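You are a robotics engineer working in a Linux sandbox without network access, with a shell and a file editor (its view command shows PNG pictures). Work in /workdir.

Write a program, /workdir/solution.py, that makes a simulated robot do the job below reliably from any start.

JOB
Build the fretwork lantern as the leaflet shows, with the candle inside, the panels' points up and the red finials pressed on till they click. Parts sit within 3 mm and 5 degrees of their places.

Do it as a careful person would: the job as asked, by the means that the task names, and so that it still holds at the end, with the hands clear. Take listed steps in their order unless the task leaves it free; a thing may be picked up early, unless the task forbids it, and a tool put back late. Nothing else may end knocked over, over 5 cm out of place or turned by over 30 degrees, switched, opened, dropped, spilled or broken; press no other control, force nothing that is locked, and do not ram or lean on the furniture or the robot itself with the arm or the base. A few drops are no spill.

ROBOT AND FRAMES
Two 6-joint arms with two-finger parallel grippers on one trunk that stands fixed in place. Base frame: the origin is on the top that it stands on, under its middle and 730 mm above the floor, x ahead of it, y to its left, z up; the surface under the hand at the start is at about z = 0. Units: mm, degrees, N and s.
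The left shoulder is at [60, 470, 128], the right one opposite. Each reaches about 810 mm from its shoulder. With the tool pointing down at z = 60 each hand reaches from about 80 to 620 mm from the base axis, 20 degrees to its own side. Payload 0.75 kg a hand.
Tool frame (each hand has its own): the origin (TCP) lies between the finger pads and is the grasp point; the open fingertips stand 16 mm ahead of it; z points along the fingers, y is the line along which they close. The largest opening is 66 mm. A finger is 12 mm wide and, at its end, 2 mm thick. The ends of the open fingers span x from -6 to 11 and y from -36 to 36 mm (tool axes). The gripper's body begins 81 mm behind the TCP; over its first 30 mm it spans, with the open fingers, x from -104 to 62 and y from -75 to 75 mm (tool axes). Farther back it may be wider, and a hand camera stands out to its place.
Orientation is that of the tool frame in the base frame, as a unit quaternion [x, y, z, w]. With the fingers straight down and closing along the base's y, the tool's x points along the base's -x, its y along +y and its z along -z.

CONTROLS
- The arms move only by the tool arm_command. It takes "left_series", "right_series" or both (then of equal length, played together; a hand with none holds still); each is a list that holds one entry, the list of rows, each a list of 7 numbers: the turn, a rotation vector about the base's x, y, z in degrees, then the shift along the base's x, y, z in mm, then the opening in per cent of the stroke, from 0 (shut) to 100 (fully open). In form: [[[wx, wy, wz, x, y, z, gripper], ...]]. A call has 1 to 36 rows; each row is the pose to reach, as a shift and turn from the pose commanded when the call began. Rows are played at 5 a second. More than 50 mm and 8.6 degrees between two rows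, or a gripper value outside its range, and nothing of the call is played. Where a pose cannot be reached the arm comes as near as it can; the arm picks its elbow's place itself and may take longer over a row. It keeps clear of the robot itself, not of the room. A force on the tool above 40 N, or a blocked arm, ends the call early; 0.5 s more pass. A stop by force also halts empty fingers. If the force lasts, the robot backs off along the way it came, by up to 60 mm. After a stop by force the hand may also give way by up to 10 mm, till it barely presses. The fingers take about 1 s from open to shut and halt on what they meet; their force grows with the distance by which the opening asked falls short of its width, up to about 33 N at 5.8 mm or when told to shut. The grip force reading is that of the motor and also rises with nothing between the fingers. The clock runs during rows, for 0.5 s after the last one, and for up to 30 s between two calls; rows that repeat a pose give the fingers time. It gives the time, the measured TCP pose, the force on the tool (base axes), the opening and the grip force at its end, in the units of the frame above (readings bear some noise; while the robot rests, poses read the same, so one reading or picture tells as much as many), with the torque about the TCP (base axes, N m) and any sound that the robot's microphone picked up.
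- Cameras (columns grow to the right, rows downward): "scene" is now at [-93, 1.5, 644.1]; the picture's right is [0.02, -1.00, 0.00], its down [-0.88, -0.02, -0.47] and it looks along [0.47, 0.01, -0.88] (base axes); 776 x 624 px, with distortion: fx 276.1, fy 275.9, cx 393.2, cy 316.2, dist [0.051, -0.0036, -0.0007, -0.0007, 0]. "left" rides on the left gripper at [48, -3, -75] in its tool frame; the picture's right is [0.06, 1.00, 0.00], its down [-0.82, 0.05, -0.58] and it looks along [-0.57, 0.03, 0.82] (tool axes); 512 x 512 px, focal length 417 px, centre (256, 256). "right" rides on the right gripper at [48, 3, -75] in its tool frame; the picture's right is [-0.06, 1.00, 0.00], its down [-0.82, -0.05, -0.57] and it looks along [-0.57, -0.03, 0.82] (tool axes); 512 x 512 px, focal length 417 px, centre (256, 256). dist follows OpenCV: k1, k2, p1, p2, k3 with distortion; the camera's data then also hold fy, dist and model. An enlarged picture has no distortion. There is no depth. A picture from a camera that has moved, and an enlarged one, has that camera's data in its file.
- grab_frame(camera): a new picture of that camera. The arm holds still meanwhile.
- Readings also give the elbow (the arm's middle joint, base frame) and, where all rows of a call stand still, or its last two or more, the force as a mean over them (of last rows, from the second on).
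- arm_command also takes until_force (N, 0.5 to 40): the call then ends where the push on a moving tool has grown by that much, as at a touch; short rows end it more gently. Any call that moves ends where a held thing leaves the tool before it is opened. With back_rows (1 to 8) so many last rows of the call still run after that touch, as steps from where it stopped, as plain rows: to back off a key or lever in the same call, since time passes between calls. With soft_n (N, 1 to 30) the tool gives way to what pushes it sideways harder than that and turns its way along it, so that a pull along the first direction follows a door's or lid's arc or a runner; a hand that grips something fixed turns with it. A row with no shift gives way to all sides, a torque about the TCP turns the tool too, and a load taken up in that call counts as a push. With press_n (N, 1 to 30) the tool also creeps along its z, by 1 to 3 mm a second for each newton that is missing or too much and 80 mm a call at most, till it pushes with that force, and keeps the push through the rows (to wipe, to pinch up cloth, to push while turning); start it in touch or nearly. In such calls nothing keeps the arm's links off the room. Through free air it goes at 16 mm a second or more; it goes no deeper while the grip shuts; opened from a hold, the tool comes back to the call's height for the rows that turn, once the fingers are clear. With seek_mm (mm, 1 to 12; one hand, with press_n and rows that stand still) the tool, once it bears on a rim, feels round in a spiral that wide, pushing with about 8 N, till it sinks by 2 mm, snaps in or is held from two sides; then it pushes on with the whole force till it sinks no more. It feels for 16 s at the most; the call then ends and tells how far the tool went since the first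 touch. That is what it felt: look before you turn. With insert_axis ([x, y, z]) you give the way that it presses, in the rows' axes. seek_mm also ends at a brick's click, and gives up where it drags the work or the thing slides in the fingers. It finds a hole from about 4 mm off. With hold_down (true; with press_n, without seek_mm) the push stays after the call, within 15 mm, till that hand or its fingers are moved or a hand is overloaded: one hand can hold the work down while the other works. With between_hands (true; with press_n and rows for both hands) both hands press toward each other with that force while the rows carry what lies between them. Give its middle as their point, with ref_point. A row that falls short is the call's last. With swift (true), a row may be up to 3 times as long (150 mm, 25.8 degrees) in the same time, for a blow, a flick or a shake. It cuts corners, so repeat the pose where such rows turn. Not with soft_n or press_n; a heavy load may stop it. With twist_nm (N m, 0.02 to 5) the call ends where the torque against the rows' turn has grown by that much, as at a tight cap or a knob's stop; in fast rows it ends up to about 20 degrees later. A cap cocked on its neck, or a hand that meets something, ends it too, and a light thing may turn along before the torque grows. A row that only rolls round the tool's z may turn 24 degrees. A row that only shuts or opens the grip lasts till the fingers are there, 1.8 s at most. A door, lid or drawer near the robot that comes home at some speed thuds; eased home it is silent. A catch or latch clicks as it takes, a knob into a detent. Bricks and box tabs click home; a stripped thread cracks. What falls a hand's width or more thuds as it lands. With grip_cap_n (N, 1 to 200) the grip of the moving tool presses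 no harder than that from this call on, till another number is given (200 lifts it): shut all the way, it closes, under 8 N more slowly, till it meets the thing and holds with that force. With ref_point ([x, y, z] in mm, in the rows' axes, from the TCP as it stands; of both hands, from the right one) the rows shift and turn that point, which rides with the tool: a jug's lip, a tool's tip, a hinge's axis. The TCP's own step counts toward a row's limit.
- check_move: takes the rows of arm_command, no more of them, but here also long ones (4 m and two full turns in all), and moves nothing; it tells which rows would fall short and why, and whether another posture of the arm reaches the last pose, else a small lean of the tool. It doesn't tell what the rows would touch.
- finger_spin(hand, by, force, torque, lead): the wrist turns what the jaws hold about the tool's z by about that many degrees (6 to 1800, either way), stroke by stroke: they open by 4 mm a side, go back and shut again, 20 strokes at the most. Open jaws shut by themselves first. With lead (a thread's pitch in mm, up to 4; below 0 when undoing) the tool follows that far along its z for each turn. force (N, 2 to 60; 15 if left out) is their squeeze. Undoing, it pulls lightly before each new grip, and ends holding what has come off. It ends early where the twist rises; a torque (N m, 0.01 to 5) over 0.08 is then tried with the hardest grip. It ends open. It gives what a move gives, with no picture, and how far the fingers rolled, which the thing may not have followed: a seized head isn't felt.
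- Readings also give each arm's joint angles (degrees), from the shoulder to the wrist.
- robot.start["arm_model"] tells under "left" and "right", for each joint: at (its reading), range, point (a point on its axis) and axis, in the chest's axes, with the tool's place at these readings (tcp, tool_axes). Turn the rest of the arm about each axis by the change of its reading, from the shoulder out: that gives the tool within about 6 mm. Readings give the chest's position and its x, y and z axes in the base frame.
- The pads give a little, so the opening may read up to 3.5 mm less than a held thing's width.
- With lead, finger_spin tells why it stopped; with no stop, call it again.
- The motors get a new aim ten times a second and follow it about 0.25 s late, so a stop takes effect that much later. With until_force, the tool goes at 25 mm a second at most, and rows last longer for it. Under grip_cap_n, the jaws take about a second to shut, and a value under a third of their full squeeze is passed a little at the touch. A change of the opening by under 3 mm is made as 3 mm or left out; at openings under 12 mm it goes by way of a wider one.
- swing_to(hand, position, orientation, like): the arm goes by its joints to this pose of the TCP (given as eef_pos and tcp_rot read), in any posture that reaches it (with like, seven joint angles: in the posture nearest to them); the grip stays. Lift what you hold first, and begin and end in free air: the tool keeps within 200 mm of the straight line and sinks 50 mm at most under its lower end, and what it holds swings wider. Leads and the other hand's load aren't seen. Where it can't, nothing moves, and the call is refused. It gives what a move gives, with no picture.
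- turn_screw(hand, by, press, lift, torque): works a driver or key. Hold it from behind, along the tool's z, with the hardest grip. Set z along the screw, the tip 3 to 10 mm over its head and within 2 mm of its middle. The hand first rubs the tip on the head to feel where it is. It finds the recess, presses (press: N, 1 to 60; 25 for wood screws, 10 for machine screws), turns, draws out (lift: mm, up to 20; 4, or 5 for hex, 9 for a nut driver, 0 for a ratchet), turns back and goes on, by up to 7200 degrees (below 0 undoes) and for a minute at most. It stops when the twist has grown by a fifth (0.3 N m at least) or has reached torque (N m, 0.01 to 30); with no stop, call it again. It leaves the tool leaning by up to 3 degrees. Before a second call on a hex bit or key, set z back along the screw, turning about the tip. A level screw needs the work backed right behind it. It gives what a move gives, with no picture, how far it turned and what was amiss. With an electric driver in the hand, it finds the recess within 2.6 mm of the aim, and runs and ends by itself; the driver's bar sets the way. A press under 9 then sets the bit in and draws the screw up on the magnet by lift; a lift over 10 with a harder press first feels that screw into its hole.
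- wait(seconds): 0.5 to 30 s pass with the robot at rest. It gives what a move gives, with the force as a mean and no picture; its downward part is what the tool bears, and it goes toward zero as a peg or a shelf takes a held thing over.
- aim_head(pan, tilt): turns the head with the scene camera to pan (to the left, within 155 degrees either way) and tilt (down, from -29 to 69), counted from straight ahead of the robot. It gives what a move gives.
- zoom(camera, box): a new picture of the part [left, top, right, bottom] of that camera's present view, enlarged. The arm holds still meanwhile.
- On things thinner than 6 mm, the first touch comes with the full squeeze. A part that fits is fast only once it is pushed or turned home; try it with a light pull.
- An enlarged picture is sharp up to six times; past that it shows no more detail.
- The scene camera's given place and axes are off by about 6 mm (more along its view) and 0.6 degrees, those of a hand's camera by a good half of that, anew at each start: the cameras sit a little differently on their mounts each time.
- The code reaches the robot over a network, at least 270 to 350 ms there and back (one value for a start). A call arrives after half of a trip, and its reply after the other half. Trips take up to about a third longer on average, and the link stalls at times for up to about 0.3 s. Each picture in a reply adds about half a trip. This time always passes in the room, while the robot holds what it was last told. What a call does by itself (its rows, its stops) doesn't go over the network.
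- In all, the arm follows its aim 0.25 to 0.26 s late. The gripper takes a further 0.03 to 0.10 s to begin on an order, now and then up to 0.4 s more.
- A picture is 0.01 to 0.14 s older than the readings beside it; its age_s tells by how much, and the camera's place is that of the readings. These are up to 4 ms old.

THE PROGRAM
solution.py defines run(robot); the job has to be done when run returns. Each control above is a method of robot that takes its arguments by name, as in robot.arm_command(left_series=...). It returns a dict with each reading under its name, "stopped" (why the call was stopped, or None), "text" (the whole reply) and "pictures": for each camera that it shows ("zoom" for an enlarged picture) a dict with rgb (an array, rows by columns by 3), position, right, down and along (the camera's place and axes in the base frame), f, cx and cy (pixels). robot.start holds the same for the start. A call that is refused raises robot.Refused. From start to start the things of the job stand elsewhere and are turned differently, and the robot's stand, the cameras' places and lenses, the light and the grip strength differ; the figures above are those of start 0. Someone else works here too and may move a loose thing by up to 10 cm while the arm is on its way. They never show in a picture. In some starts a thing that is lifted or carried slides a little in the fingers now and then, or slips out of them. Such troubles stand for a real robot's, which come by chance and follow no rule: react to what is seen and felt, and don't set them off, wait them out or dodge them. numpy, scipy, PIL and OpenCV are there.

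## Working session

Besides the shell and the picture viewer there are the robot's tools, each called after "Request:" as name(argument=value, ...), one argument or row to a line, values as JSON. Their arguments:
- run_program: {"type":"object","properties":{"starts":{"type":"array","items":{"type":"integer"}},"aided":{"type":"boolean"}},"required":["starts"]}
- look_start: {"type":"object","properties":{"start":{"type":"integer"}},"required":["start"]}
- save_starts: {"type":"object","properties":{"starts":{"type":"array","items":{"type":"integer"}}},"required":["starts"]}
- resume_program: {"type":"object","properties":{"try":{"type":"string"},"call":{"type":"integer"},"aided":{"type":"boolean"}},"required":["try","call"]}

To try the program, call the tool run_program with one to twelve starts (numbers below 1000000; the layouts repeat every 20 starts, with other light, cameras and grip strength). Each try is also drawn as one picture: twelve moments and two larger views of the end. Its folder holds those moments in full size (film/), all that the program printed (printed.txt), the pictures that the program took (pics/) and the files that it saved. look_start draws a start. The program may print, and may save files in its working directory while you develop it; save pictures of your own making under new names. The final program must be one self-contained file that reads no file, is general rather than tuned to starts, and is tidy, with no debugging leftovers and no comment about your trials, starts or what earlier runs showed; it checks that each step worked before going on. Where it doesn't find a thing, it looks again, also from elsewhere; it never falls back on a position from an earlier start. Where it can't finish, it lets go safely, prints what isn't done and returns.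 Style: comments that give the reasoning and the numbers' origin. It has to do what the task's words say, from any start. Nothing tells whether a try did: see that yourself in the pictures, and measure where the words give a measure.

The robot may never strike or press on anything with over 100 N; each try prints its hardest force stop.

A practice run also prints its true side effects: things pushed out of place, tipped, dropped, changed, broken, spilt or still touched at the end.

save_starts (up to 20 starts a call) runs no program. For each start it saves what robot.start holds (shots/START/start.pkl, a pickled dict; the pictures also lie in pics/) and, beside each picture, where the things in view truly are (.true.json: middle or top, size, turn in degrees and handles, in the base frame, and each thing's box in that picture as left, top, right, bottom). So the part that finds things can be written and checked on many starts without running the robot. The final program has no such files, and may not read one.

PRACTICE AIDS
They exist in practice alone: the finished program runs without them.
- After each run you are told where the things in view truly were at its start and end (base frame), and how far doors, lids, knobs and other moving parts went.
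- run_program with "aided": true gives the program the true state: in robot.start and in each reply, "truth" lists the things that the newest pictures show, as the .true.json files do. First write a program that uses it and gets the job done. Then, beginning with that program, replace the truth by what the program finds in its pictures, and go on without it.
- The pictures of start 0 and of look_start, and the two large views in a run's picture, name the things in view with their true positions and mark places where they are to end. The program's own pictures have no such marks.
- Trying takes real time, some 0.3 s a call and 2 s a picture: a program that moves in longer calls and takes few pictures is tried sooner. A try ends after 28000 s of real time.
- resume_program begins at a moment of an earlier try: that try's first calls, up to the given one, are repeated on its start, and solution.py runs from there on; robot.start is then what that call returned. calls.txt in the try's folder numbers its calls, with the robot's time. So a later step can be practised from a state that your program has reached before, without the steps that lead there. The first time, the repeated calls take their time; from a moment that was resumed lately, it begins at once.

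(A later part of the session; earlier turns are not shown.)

Request:
run_program(
  starts=[5012,5013,5014,5015,5016,5017,5018,5019,5020,5021,5022,5023],
)

```text
start 5012: the program ran to its end; ended at 1294 s after 585 calls; force stops 0; side effects: none; picture: runs/080_start5012/film.png
truly, at the start (base frame, mm): lantern foot middle [272.0, 61.0, 11.0], turned 77.0 degrees; grooved post middle [173.0, 336.0, 75.0], turned 0.0 degrees; fretwork panel middle [303.0, 322.0, 56.0], turned 0.0 degrees; grooved post middle [173.0, 282.0, 75.0], turned 90.0 degrees; fretwork panel middle [303.0, 268.0, 56.0], turned 0.0 degrees; grooved post middle [173.0, 228.0, 75.0], turned -90.0 degrees; fretwork panel middle [303.0, 218.0, 56.0], turned 0.0 degrees; grooved post middle [173.0, 174.0, 75.0], turned 0.0 degrees; fretwork panel middle [303.0, 168.0, 56.0], turned 0.0 degrees; brass candle cup middle [147.0, -103.0, 7.0], turned 26.0 degrees; votive candle middle [96.0, -239.0, 20.0], turned 138.0 degrees; lantern roof middle [342.0, -158.0, 17.0], turned -93.0 degrees; brass cowl middle [337.0, -390.0, 20.0], turned -13.0 degrees; wooden finial middle [198.0, -326.0, 12.0], turned -88.0 degrees; wooden finial middle [430.0, -255.0, 12.0], turned 165.0 degrees; wooden finial middle [173.0, -202.0, 12.0], turned 109.0 degrees
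truly, at the end (base frame, mm): lantern foot middle [272.0, 60.0, 11.0], turned 77.0 degrees; grooved post middle [217.0, 26.0, 77.0], turned 167.0 degrees; fretwork panel middle [227.0, 71.0, 74.0], turned -103.0 degrees; grooved post middle [237.0, 115.0, 77.0], turned 77.0 degrees; fretwork panel middle [261.0, 15.0, 74.0], turned 167.0 degrees; grooved post middle [307.0, 5.0, 77.0], turned -102.0 degrees; fretwork panel middle [317.0, 51.0, 74.0], turned 77.0 degrees; grooved post middle [327.0, 95.0, 77.0], turned -13.0 degrees; fretwork panel middle [282.0, 105.0, 74.0], turned -12.0 degrees; brass candle cup middle [272.0, 60.0, 24.0], turned -62.0 degrees; votive candle middle [272.0, 61.0, 40.0], turned 110.0 degrees; lantern roof middle [272.0, 60.0, 132.0], turned -102.0 degrees; brass cowl middle [271.0, 59.0, 150.0], turned 31.0 degrees; wooden finial middle [327.0, 95.0, 149.0], turned -147.0 degrees; wooden finial middle [237.0, 115.0, 149.0], turned -96.0 degrees; wooden finial middle [307.0, 5.0, 149.0], turned 126.0 degrees
Trouble: the right arm was stopped: stopped in row 7 (right hand): the held thing left the tool; the commanded pose is now the measured one.
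The lantern is built.

start 5013: the program ran to its end; ended at 1366 s after 642 calls; force stops 0; side effects: none; picture: runs/080_start5013/film.png
truly, at the start (base frame, mm): lantern foot middle [336.0, 64.0, 11.0], turned -158.0 degrees; grooved post middle [273.0, 336.0, 75.0], turned 0.0 degrees; fretwork panel middle [403.0, 322.0, 56.0], turned 0.0 degrees; grooved post middle [273.0, 282.0, 75.0], turned 90.0 degrees; fretwork panel middle [403.0, 268.0, 56.0], turned 0.0 degrees; grooved post middle [273.0, 228.0, 75.0], turned -90.0 degrees; fretwork panel middle [403.0, 218.0, 56.0], turned 0.0 degrees; grooved post middle [273.0, 174.0, 75.0], turned 0.0 degrees; fretwork panel middle [403.0, 168.0, 56.0], turned 0.0 degrees; brass candle cup middle [489.0, -244.0, 7.0], turned 71.0 degrees; votive candle middle [348.0, -134.0, 20.0], turned 60.0 degrees; lantern roof middle [466.0, -129.0, 16.0], turned -91.0 degrees; brass cowl middle [174.0, -158.0, 20.0], turned -175.0 degrees; wooden finial middle [342.0, -219.0, 12.0], turned -159.0 degrees; wooden finial middle [239.0, -74.0, 12.0], turned -40.0 degrees; wooden finial middle [126.0, -243.0, 12.0], turned -131.0 degrees
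truly, at the end (base frame, mm): lantern foot middle [280.0, 62.0, 11.0], turned 169.0 degrees; grooved post middle [316.0, 8.0, 77.0], turned -101.0 degrees; fretwork panel middle [235.0, 71.0, 74.0], turned -102.0 degrees; grooved post middle [226.0, 26.0, 77.0], turned 168.0 degrees; fretwork panel middle [271.0, 17.0, 74.0], turned 168.0 degrees; grooved post middle [334.0, 98.0, 77.0], turned -11.0 degrees; fretwork panel middle [326.0, 53.0, 74.0], turned -101.0 degrees; grooved post middle [244.0, 116.0, 77.0], turned 79.0 degrees; fretwork panel middle [289.0, 107.0, 74.0], turned -11.0 degrees; lantern roof middle [280.0, 62.0, 132.0], turned -11.0 degrees; brass cowl middle [281.0, 62.0, 150.0], turned 174.0 degrees; wooden finial middle [316.0, 8.0, 149.0], turned -156.0 degrees; wooden finial middle [244.0, 116.0, 149.0], turned -21.0 degrees; wooden finial middle [226.0, 26.0, 149.0], turned -149.0 degrees; wooden finial middle [334.0, 98.0, 149.0], turned 108.0 degrees; sliding fretwork lid middle [156.0, 790.0, 22.0], turned -90.0 degrees
The lantern is built.

start 5014: the program ran to its end; ended at 1501 s after 735 calls; force stops 0; side effects: none; picture: runs/080_start5014/film.png
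truly, at the start (base frame, mm): lantern foot middle [318.0, 47.0, 11.0], turned -3.0 degrees; grooved post middle [173.0, 336.0, 75.0], turned 0.0 degrees; fretwork panel middle [303.0, 322.0, 56.0], turned 0.0 degrees; grooved post middle [173.0, 282.0, 75.0], turned 90.0 degrees; fretwork panel middle [303.0, 268.0, 56.0], turned 0.0 degrees; grooved post middle [173.0, 228.0, 75.0], turned -90.0 degrees; fretwork panel middle [303.0, 218.0, 56.0], turned 0.0 degrees; grooved post middle [173.0, 174.0, 75.0], turned 0.0 degrees; fretwork panel middle [303.0, 168.0, 56.0], turned 0.0 degrees; brass candle cup middle [213.0, -175.0, 7.0], turned 151.0 degrees; votive candle middle [8.0, -204.0, 20.0], turned -136.0 degrees; lantern roof middle [333.0, -125.0, 14.0], turned -98.0 degrees; brass cowl middle [295.0, -285.0, 20.0], turned -13.0 degrees; wooden finial middle [197.0, -95.0, 12.0], turned -52.0 degrees; wooden finial middle [159.0, -267.0, 12.0], turned -49.0 degrees; wooden finial middle [43.0, -286.0, 12.0], turned -20.0 degrees
truly, at the end (base frame, mm): lantern foot middle [256.0, 43.0, 11.0], turned 70.0 degrees; grooved post middle [315.0, 71.0, 77.0], turned -20.0 degrees; fretwork panel middle [299.0, 27.0, 74.0], turned 70.0 degrees; grooved post middle [229.0, 102.0, 77.0], turned 70.0 degrees; fretwork panel middle [272.0, 86.0, 74.0], turned -20.0 degrees; grooved post middle [284.0, -16.0, 77.0], turned -110.0 degrees; fretwork panel middle [213.0, 59.0, 74.0], turned -110.0 degrees; grooved post middle [197.0, 16.0, 77.0], turned 159.0 degrees; fretwork panel middle [240.0, 0.0, 74.0], turned 160.0 degrees; brass candle cup middle [256.0, 43.0, 24.0], turned 130.0 degrees; votive candle middle [257.0, 44.0, 40.0], turned 159.0 degrees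; lantern roof middle [256.0, 43.0, 132.0], turned 160.0 degrees; brass cowl middle [255.0, 43.0, 150.0], turned 27.0 degrees; wooden finial middle [315.0, 71.0, 149.0], turned -70.0 degrees; wooden finial middle [284.0, -16.0, 149.0], turned -11.0 degrees; wooden finial middle [229.0, 102.0, 149.0], turned -103.0 degrees
Trouble: the left arm was stopped: stopped in row 8 (left hand): the held thing left the tool; the commanded pose is now the measured one.
The lantern is built.

start 5015: the program ran to its end; ended at 1581 s after 680 calls; force stops 0; side effects: none; picture: runs/080_start5015/film.png
truly, at the start (base frame, mm): lantern foot middle [58.0, 261.0, 11.0], turned 128.0 degrees; grooved post middle [173.0, 336.0, 75.0], turned 0.0 degrees; fretwork panel middle [303.0, 322.0, 56.0], turned 0.0 degrees; grooved post middle [173.0, 282.0, 75.0], turned 90.0 degrees; fretwork panel middle [303.0, 268.0, 56.0], turned 0.0 degrees; grooved post middle [173.0, 228.0, 75.0], turned -90.0 degrees; fretwork panel middle [303.0, 218.0, 56.0], turned 0.0 degrees; grooved post middle [173.0, 174.0, 75.0], turned 0.0 degrees; fretwork panel middle [303.0, 168.0, 56.0], turned 0.0 degrees; brass candle cup middle [267.0, -46.0, 7.0], turned -83.0 degrees; votive candle middle [199.0, -188.0, 20.0], turned -133.0 degrees; lantern roof middle [343.0, -154.0, 17.0], turned -91.0 degrees; brass cowl middle [195.0, -318.0, 20.0], turned 153.0 degrees; wooden finial middle [254.0, 89.0, 12.0], turned 61.0 degrees; wooden finial middle [-69.0, -99.0, 12.0], turned 172.0 degrees; wooden finial middle [140.0, -104.0, 12.0], turned 70.0 degrees
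truly, at the end (base frame, mm): lantern foot middle [271.0, 58.0, 11.0], turned 170.0 degrees; grooved post middle [233.0, 111.0, 77.0], turned 80.0 degrees; fretwork panel middle [278.0, 103.0, 74.0], turned -10.0 degrees; grooved post middle [308.0, 4.0, 77.0], turned -100.0 degrees; fretwork panel middle [225.0, 66.0, 74.0], turned -100.0 degrees; grooved post middle [217.0, 20.0, 77.0], turned 170.0 degrees; votive candle middle [271.0, 57.0, 40.0], turned -113.0 degrees; lantern roof middle [271.0, 58.0, 132.0], turned 170.0 degrees; brass cowl middle [272.0, 59.0, 150.0], turned 128.0 degrees; wooden finial middle [308.0, 4.0, 149.0], turned 36.0 degrees; wooden finial middle [233.0, 111.0, 149.0], turned 106.0 degrees; wooden finial middle [324.0, 95.0, 149.0], turned -21.0 degrees; wooden finial middle [217.0, 21.0, 149.0], turned -57.0 degrees
Trouble: the left arm was stopped: stopped in row 10 (left hand): the held thing left the tool; the commanded pose is now the measured one.
The lantern is built.

start 5016: the program ran to its end; ended at 1559 s after 715 calls; force stops 0; side effects: none; picture: runs/080_start5016/film.png
truly, at the start (base frame, mm): lantern foot middle [425.0, 59.0, 11.0], turned -135.0 degrees; grooved post middle [273.0, 336.0, 75.0], turned 0.0 degrees; fretwork panel middle [403.0, 322.0, 56.0], turned 0.0 degrees; grooved post middle [273.0, 282.0, 75.0], turned 90.0 degrees; fretwork panel middle [403.0, 268.0, 56.0], turned 0.0 degrees; grooved post middle [273.0, 228.0, 75.0], turned -90.0 degrees; fretwork panel middle [403.0, 218.0, 56.0], turned 0.0 degrees; grooved post middle [273.0, 174.0, 75.0], turned 0.0 degrees; fretwork panel middle [403.0, 168.0, 56.0], turned 0.0 degrees; brass candle cup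 middle [247.0, -177.0, 7.0], turned 96.0 degrees; votive candle middle [234.0, -12.0, 20.0], turned -171.0 degrees; lantern roof middle [396.0, -149.0, 15.0], turned -117.0 degrees; brass cowl middle [108.0, -247.0, 20.0], turned 141.0 degrees; wooden finial middle [190.0, 128.0, 12.0], turned 171.0 degrees; wooden finial middle [219.0, -264.0, 12.0], turned 5.0 degrees; wooden finial middle [285.0, 110.0, 12.0], turned 96.0 degrees
truly, at the end (base frame, mm): lantern foot middle [246.0, 48.0, 11.0], turned 160.0 degrees; grooved post middle [187.0, 21.0, 77.0], turned 160.0 degrees; fretwork panel middle [290.0, 32.0, 74.0], turned 70.0 degrees; grooved post middle [219.0, 107.0, 77.0], turned 70.0 degrees; grooved post middle [273.0, -11.0, 77.0], turned -110.0 degrees; fretwork panel middle [204.0, 64.0, 74.0], turned 69.0 degrees; fretwork panel middle [231.0, 4.0, 74.0], turned -21.0 degrees; votive candle middle [247.0, 48.0, 40.0], turned 171.0 degrees; lantern roof middle [246.0, 47.0, 132.0], turned 160.0 degrees; brass cowl middle [246.0, 46.0, 150.0], turned 91.0 degrees; wooden finial middle [306.0, 75.0, 149.0], turned 23.0 degrees; wooden finial middle [187.0, 21.0, 149.0], turned -101.0 degrees; wooden finial middle [219.0, 107.0, 149.0], turned 73.0 degrees; wooden finial middle [273.0, -11.0, 149.0], turned -178.0 degrees; sliding fretwork lid middle [156.0, 790.0, 22.0], turned -90.0 degrees
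Trouble: the cup isn't where it was.
The lantern is built.

start 5017: the program ran to its end; ended at 1402 s after 654 calls; force stops 0; side effects: none; picture: runs/080_start5017/film.png
truly, at the start (base frame, mm): lantern foot middle [228.0, 48.0, 11.0], turned -88.0 degrees; grooved post middle [173.0, 336.0, 75.0], turned 0.0 degrees; fretwork panel middle [303.0, 322.0, 56.0], turned 0.0 degrees; grooved post middle [173.0, 282.0, 75.0], turned 90.0 degrees; fretwork panel middle [303.0, 268.0, 56.0], turned 0.0 degrees; grooved post middle [173.0, 228.0, 75.0], turned -90.0 degrees; fretwork panel middle [303.0, 218.0, 56.0], turned 0.0 degrees; grooved post middle [173.0, 174.0, 75.0], turned 0.0 degrees; fretwork panel middle [303.0, 168.0, 56.0], turned 0.0 degrees; brass candle cup middle [376.0, 14.0, 7.0], turned 176.0 degrees; votive candle middle [376.0, 99.0, 20.0], turned -10.0 degrees; lantern roof middle [345.0, -183.0, 17.0], turned -84.0 degrees; brass cowl middle [305.0, -318.0, 20.0], turned -30.0 degrees; wooden finial middle [-28.0, -212.0, 12.0], turned -125.0 degrees; wooden finial middle [100.0, -144.0, 12.0], turned 0.0 degrees; wooden finial middle [112.0, 4.0, 12.0], turned -107.0 degrees
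truly, at the end (base frame, mm): lantern foot middle [256.0, 38.0, 11.0], turned -120.0 degrees; grooved post middle [239.0, 101.0, 77.0], turned 60.0 degrees; fretwork panel middle [296.0, 15.0, 74.0], turned 60.0 degrees; grooved post middle [193.0, 22.0, 77.0], turned 150.0 degrees; fretwork panel middle [279.0, 78.0, 74.0], turned -30.0 degrees; grooved post middle [273.0, -25.0, 77.0], turned -120.0 degrees; fretwork panel middle [216.0, 62.0, 74.0], turned -120.0 degrees; grooved post middle [319.0, 55.0, 77.0], turned -30.0 degrees; fretwork panel middle [232.0, -1.0, 74.0], turned 150.0 degrees; brass candle cup middle [256.0, 38.0, 24.0], turned 176.0 degrees; votive candle middle [256.0, 36.0, 40.0], turned 5.0 degrees; lantern roof middle [255.0, 38.0, 132.0], turned 60.0 degrees; brass cowl middle [255.0, 38.0, 150.0], turned 15.0 degrees; wooden finial middle [193.0, 22.0, 149.0], turned 159.0 degrees; wooden finial middle [239.0, 101.0, 149.0], turned -60.0 degrees; wooden finial middle [319.0, 55.0, 149.0], turned -20.0 degrees
Trouble: the right arm was stopped: stopped in row 3 (right hand): the held thing left the tool; the commanded pose is now the measured one.
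The lantern is built.

start 5018: the program ran to its end; ended at 1219 s after 550 calls; force stops 0; side effects: none; picture: runs/080_start5018/film.png
truly, at the start (base frame, mm): lantern foot middle [220.0, 38.0, 11.0], turned -117.0 degrees; grooved post middle [173.0, 336.0, 75.0], turned 0.0 degrees; fretwork panel middle [303.0, 322.0, 56.0], turned 0.0 degrees; grooved post middle [173.0, 282.0, 75.0], turned 90.0 degrees; fretwork panel middle [303.0, 268.0, 56.0], turned 0.0 degrees; grooved post middle [173.0, 228.0, 75.0], turned -90.0 degrees; fretwork panel middle [303.0, 218.0, 56.0], turned 0.0 degrees; grooved post middle [173.0, 174.0, 75.0], turned 0.0 degrees; fretwork panel middle [303.0, 168.0, 56.0], turned 0.0 degrees; brass candle cup middle [362.0, -46.0, 7.0], turned 12.0 degrees; votive candle middle [178.0, -112.0, 20.0], turned 91.0 degrees; lantern roof middle [348.0, -155.0, 17.0], turned -90.0 degrees; brass cowl middle [403.0, -356.0, 20.0], turned 122.0 degrees; wooden finial middle [81.0, -108.0, 12.0], turned 146.0 degrees; wooden finial middle [178.0, -390.0, 12.0], turned -29.0 degrees; wooden finial middle [252.0, -261.0, 12.0], turned -121.0 degrees
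truly, at the end (base frame, mm): lantern foot middle [252.0, 40.0, 11.0], turned -110.0 degrees; grooved post middle [311.0, 68.0, 77.0], turned -20.0 degrees; fretwork panel middle [295.0, 24.0, 74.0], turned 70.0 degrees; grooved post middle [224.0, 99.0, 77.0], turned 70.0 degrees; fretwork panel middle [268.0, 83.0, 74.0], turned -20.0 degrees; grooved post middle [280.0, -19.0, 77.0], turned -110.0 degrees; fretwork panel middle [208.0, 56.0, 74.0], turned 70.0 degrees; grooved post middle [193.0, 12.0, 77.0], turned 160.0 degrees; fretwork panel middle [237.0, -4.0, 74.0], turned 160.0 degrees; brass candle cup middle [252.0, 41.0, 24.0], turned 22.0 degrees; votive candle middle [253.0, 42.0, 40.0], turned 71.0 degrees; lantern roof middle [252.0, 40.0, 132.0], turned -20.0 degrees; brass cowl middle [252.0, 40.0, 150.0], turned -168.0 degrees; wooden finial middle [193.0, 12.0, 149.0], turned 157.0 degrees; wooden finial middle [224.0, 99.0, 149.0], turned -121.0 degrees; wooden finial middle [311.0, 68.0, 149.0], turned -142.0 degrees
The lantern is built.

start 5019: the program ran to its end; ended at 1614 s after 718 calls; force stops 0; side effects: none; picture: runs/080_start5019/film.png
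truly, at the start (base frame, mm): lantern foot middle [52.0, 224.0, 11.0], turned -52.0 degrees; grooved post middle [223.0, 286.0, 75.0], turned 0.0 degrees; fretwork panel middle [353.0, 272.0, 56.0], turned 0.0 degrees; grooved post middle [223.0, 232.0, 75.0], turned 90.0 degrees; fretwork panel middle [353.0, 218.0, 56.0], turned 0.0 degrees; grooved post middle [223.0, 178.0, 75.0], turned -90.0 degrees; fretwork panel middle [353.0, 168.0, 56.0], turned 0.0 degrees; grooved post middle [223.0, 124.0, 75.0], turned 0.0 degrees; fretwork panel middle [353.0, 118.0, 56.0], turned 0.0 degrees; brass candle cup middle [146.0, -179.0, 7.0], turned -38.0 degrees; votive candle middle [368.0, 27.0, 20.0], turned 7.0 degrees; lantern roof middle [405.0, -176.0, 16.0], turned -89.0 degrees; brass cowl middle [255.0, -340.0, 20.0], turned 111.0 degrees; wooden finial middle [233.0, -101.0, 12.0], turned 58.0 degrees; wooden finial middle [381.0, -77.0, 12.0], turned 130.0 degrees; wooden finial middle [288.0, 43.0, 12.0], turned 124.0 degrees
truly, at the end (base frame, mm): lantern foot middle [297.0, 12.0, 11.0], turned -29.0 degrees; grooved post middle [315.0, -50.0, 77.0], turned -119.0 degrees; fretwork panel middle [337.0, -11.0, 74.0], turned 61.0 degrees; grooved post middle [234.0, -5.0, 77.0], turned 151.0 degrees; grooved post middle [359.0, 30.0, 77.0], turned -29.0 degrees; fretwork panel middle [257.0, 35.0, 74.0], turned 61.0 degrees; grooved post middle [279.0, 75.0, 77.0], turned 61.0 degrees; fretwork panel middle [274.0, -28.0, 74.0], turned 151.0 degrees; votive candle middle [297.0, 11.0, 40.0], turned 7.0 degrees; lantern roof middle [297.0, 13.0, 132.0], turned -29.0 degrees; brass cowl middle [297.0, 13.0, 150.0], turned 142.0 degrees; wooden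 finial middle [315.0, -50.0, 149.0], turned 20.0 degrees; wooden finial middle [279.0, 75.0, 149.0], turned 118.0 degrees; wooden finial middle [359.0, 30.0, 149.0], turned -149.0 degrees; wooden finial middle [234.0, -5.0, 149.0], turned -124.0 degrees; sliding fretwork lid middle [106.0, 740.0, 22.0], turned -90.0 degrees
The lantern is built.

start 5020: the program ran to its end; ended at 1413 s after 628 calls; force stops 0; side effects: none; picture: runs/080_start5020/film.png
truly, at the start (base frame, mm): lantern foot middle [220.0, 24.0, 11.0], turned 168.0 degrees; grooved post middle [173.0, 336.0, 75.0], turned 0.0 degrees; fretwork panel middle [303.0, 322.0, 56.0], turned 0.0 degrees; grooved post middle [173.0, 282.0, 75.0], turned 90.0 degrees; fretwork panel middle [303.0, 268.0, 56.0], turned 0.0 degrees; grooved post middle [173.0, 228.0, 75.0], turned -90.0 degrees; fretwork panel middle [303.0, 218.0, 56.0], turned 0.0 degrees; grooved post middle [173.0, 174.0, 75.0], turned 0.0 degrees; fretwork panel middle [303.0, 168.0, 56.0], turned 0.0 degrees; brass candle cup middle [429.0, -285.0, 7.0], turned 40.0 degrees; votive candle middle [160.0, -102.0, 20.0], turned -34.0 degrees; lantern roof middle [348.0, -155.0, 17.0], turned -90.0 degrees; brass cowl middle [39.0, -316.0, 20.0], turned -137.0 degrees; wooden finial middle [341.0, -352.0, 12.0], turned -132.0 degrees; wooden finial middle [384.0, 98.0, 12.0], turned -40.0 degrees; wooden finial middle [362.0, 46.0, 12.0], turned -123.0 degrees
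truly, at the end (base frame, mm): lantern foot middle [238.0, 59.0, 11.0], turned 150.0 degrees; grooved post middle [221.0, 122.0, 77.0], turned 60.0 degrees; grooved post middle [255.0, -4.0, 77.0], turned -120.0 degrees; fretwork panel middle [198.0, 82.0, 74.0], turned 60.0 degrees; grooved post middle [175.0, 42.0, 77.0], turned 150.0 degrees; fretwork panel middle [215.0, 19.0, 74.0], turned -30.0 degrees; lantern roof middle [238.0, 59.0, 132.0], turned -30.0 degrees; brass cowl middle [238.0, 59.0, 150.0], turned 147.0 degrees; wooden finial middle [221.0, 122.0, 149.0], turned -162.0 degrees; wooden finial middle [301.0, 76.0, 149.0], turned -148.0 degrees; wooden finial middle [255.0, -4.0, 149.0], turned -165.0 degrees; wooden finial middle [175.0, 42.0, 149.0], turned -141.0 degrees
Trouble: the fingers didn't close on the finial.
The lantern is built.

start 5021: the program ran to its end; ended at 1322 s after 629 calls; force stops 0; side effects: none; picture: runs/080_start5021/film.png
truly, at the start (base frame, mm): lantern foot middle [342.0, 39.0, 11.0], turned 165.0 degrees; grooved post middle [273.0, 336.0, 75.0], turned 0.0 degrees; fretwork panel middle [403.0, 322.0, 56.0], turned 0.0 degrees; grooved post middle [273.0, 282.0, 75.0], turned 90.0 degrees; fretwork panel middle [403.0, 268.0, 56.0], turned 0.0 degrees; grooved post middle [273.0, 228.0, 75.0], turned -90.0 degrees; fretwork panel middle [403.0, 218.0, 56.0], turned 0.0 degrees; grooved post middle [273.0, 174.0, 75.0], turned 0.0 degrees; fretwork panel middle [403.0, 168.0, 56.0], turned 0.0 degrees; brass candle cup middle [96.0, 53.0, 7.0], turned -50.0 degrees; votive candle middle [109.0, -230.0, 20.0], turned 85.0 degrees; lantern roof middle [418.0, -128.0, 15.0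], turned -89.0 degrees; brass cowl middle [216.0, -140.0, 20.0], turned 118.0 degrees; wooden finial middle [280.0, -270.0, 12.0], turned -18.0 degrees; wooden finial middle [342.0, -265.0, 12.0], turned 111.0 degrees; wooden finial middle [435.0, -312.0, 12.0], turned -131.0 degrees
truly, at the end (base frame, mm): lantern foot middle [270.0, 36.0, 11.0], turned -110.0 degrees; grooved post middle [298.0, -23.0, 77.0], turned -109.0 degrees; fretwork panel middle [255.0, -8.0, 74.0], turned 161.0 degrees; grooved post middle [212.0, 7.0, 77.0], turned 160.0 degrees; fretwork panel middle [314.0, 20.0, 74.0], turned 70.0 degrees; grooved post middle [329.0, 64.0, 77.0], turned -19.0 degrees; fretwork panel middle [285.0, 79.0, 74.0], turned -19.0 degrees; grooved post middle [242.0, 95.0, 77.0], turned 70.0 degrees; fretwork panel middle [227.0, 50.0, 74.0], turned -109.0 degrees; brass candle cup middle [271.0, 35.0, 24.0], turned -85.0 degrees; votive candle middle [271.0, 35.0, 40.0], turned 80.0 degrees; lantern roof middle [270.0, 36.0, 132.0], turned -110.0 degrees; brass cowl middle [271.0, 37.0, 150.0], turned 143.0 degrees; wooden finial middle [242.0, 95.0, 149.0], turned -7.0 degrees; wooden finial middle [329.0, 64.0, 149.0], turned 107.0 degrees; wooden finial middle [212.0, 7.0, 149.0], turned -103.0 degrees
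The lantern is built.

start 5022: the program ran to its end; ended at 1583 s after 676 calls; force stops 0; side effects: none; picture: runs/080_start5022/film.png
truly, at the start (base frame, mm): lantern foot middle [163.0, 17.0, 11.0], turned 131.0 degrees; grooved post middle [173.0, 336.0, 75.0], turned 0.0 degrees; fretwork panel middle [303.0, 322.0, 56.0], turned 0.0 degrees; grooved post middle [173.0, 282.0, 75.0], turned 90.0 degrees; fretwork panel middle [303.0, 268.0, 56.0], turned 0.0 degrees; grooved post middle [173.0, 228.0, 75.0], turned -90.0 degrees; fretwork panel middle [303.0, 218.0, 56.0], turned 0.0 degrees; grooved post middle [173.0, 174.0, 75.0], turned 0.0 degrees; fretwork panel middle [303.0, 168.0, 56.0], turned 0.0 degrees; brass candle cup middle [142.0, -193.0, 7.0], turned 7.0 degrees; votive candle middle [295.0, -44.0, 20.0], turned 117.0 degrees; lantern roof middle [348.0, -155.0, 17.0], turned -90.0 degrees; brass cowl middle [345.0, -299.0, 20.0], turned 136.0 degrees; wooden finial middle [20.0, -196.0, 12.0], turned -27.0 degrees; wooden finial middle [249.0, -227.0, 12.0], turned 117.0 degrees; wooden finial middle [288.0, 101.0, 12.0], turned 123.0 degrees
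truly, at the end (base frame, mm): lantern foot middle [269.0, 61.0, 11.0], turned 80.0 degrees; grooved post middle [232.0, 114.0, 77.0], turned 80.0 degrees; grooved post middle [307.0, 8.0, 77.0], turned -100.0 degrees; fretwork panel middle [224.0, 69.0, 74.0], turned -100.0 degrees; grooved post middle [216.0, 23.0, 77.0], turned 170.0 degrees; votive candle middle [270.0, 63.0, 40.0], turned 138.0 degrees; lantern roof middle [269.0, 61.0, 132.0], turned 171.0 degrees; brass cowl middle [270.0, 60.0, 150.0], turned 171.0 degrees; wooden finial middle [216.0, 23.0, 149.0], turned -36.0 degrees; wooden finial middle [232.0, 114.0, 149.0], turned -72.0 degrees; wooden finial middle [307.0, 8.0, 149.0], turned 123.0 degrees; wooden finial middle [323.0, 99.0, 149.0], turned -48.0 degrees
The lantern is built.

start 5023: the program ran to its end; ended at 1588 s after 779 calls; force stops 0; side effects: none; picture: runs/080_start5023/film.png
truly, at the start (base frame, mm): lantern foot middle [228.0, 40.0, 11.0], turned -85.0 degrees; grooved post middle [173.0, 336.0, 75.0], turned 0.0 degrees; fretwork panel middle [303.0, 322.0, 56.0], turned 0.0 degrees; grooved post middle [173.0, 282.0, 75.0], turned 90.0 degrees; fretwork panel middle [303.0, 268.0, 56.0], turned 0.0 degrees; grooved post middle [173.0, 228.0, 75.0], turned -90.0 degrees; fretwork panel middle [303.0, 218.0, 56.0], turned 0.0 degrees; grooved post middle [173.0, 174.0, 75.0], turned 0.0 degrees; fretwork panel middle [303.0, 168.0, 56.0], turned 0.0 degrees; brass candle cup middle [177.0, -354.0, 7.0], turned -34.0 degrees; votive candle middle [339.0, -47.0, 20.0], turned 141.0 degrees; lantern roof middle [348.0, -155.0, 17.0], turned -90.0 degrees; brass cowl middle [20.0,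 -289.0, 20.0], turned 144.0 degrees; wooden finial middle [98.0, -332.0, 12.0], turned -17.0 degrees; wooden finial middle [27.0, -76.0, 12.0], turned -121.0 degrees; wooden finial middle [82.0, -84.0, 12.0], turned 78.0 degrees
truly, at the end (base frame, mm): lantern foot middle [243.0, 36.0, 11.0], turned -110.0 degrees; grooved post middle [185.0, 8.0, 77.0], turned 160.0 degrees; fretwork panel middle [287.0, 20.0, 74.0], turned 71.0 degrees; grooved post middle [215.0, 95.0, 77.0], turned 71.0 degrees; fretwork panel middle [259.0, 79.0, 74.0], turned -19.0 degrees; grooved post middle [271.0, -23.0, 77.0], turned -109.0 degrees; fretwork panel middle [200.0, 51.0, 74.0], turned -109.0 degrees; grooved post middle [302.0, 64.0, 77.0], turned -19.0 degrees; fretwork panel middle [228.0, -8.0, 74.0], turned 160.0 degrees; brass candle cup middle [242.0, 36.0, 24.0], turned -84.0 degrees; votive candle middle [242.0, 37.0, 40.0], turned 133.0 degrees; lantern roof middle [243.0, 36.0, 132.0], turned -109.0 degrees; brass cowl middle [243.0, 36.0, 150.0], turned 94.0 degrees; wooden finial middle [302.0, 64.0, 149.0], turned -146.0 degrees; wooden finial middle [184.0, 8.0, 149.0], turned 176.0 degrees; wooden finial middle [215.0, 95.0, 149.0], turned 43.0 degrees
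Trouble: an end of the panel has missed its groove.
The lantern is built.
```

```bash
cd /workdir && python3 - <<'E'
import glob,cv2,numpy as np
ims=[]
for d in sorted(glob.glob('runs/080_*')):
    z=sorted(glob.glob(d+'/pics/*zoom*.png'),key=lambda f:int(f.split('/')[-1].split('_')[0]))
    a=cv2.resize(cv2.imread(z[-1]),(220,177))
    f=cv2.imread(d+'/film.png')[400:600,995:1245]
    im=np.hstack([a,cv2.resize(f,(220,177),interpolation=cv2.INTER_AREA)])
    cv2.putText(im,d.split('start')[1],(4,16),0,0.55,(0,255,255),2)
    ims.append(im)
cv2.imwrite('/tmp/ends.png',np.vstack([np.hstack(ims[i:i+3]) for i in range(0,12,3)]))
E
md5sum solution.py runs/080_start5023/solution.py
```

```text
e95df44e37a57c0b510559c4c8f3a518  solution.py
e95df44e37a57c0b510559c4c8f3a518  runs/080_start5023/solution.py
```

View /tmp/ends.png

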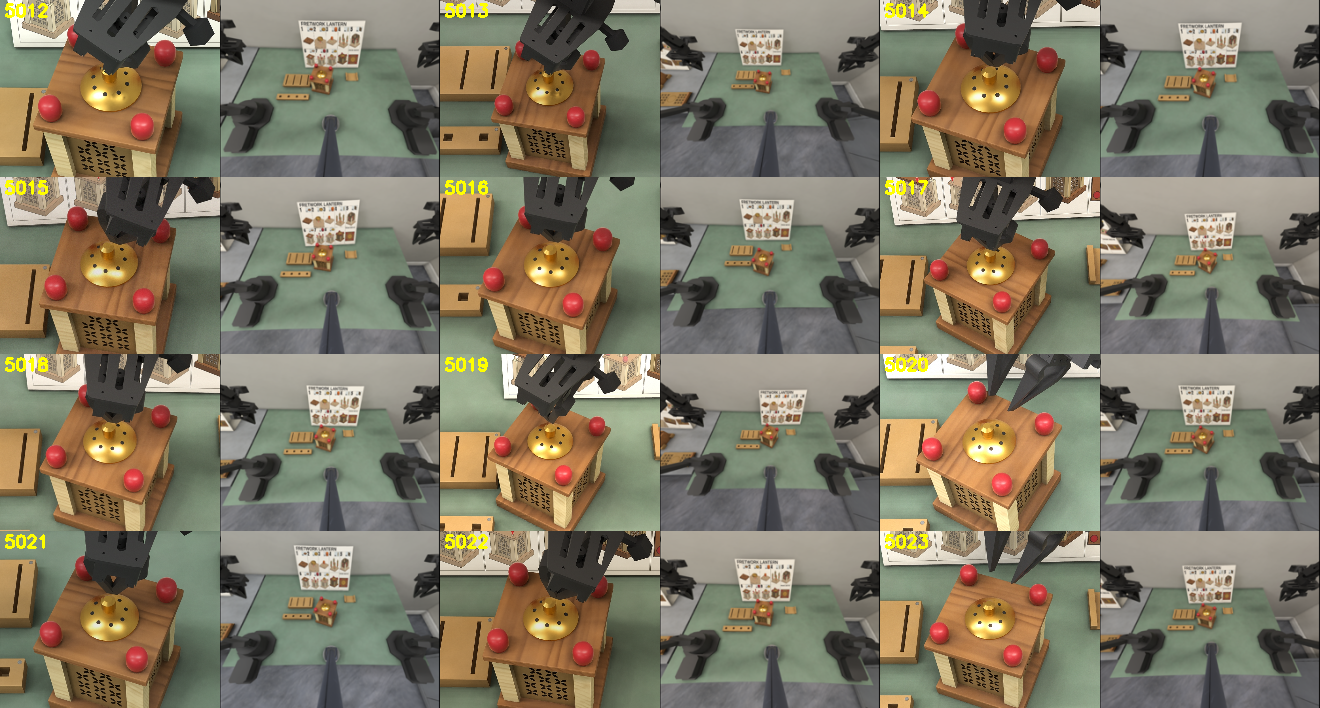

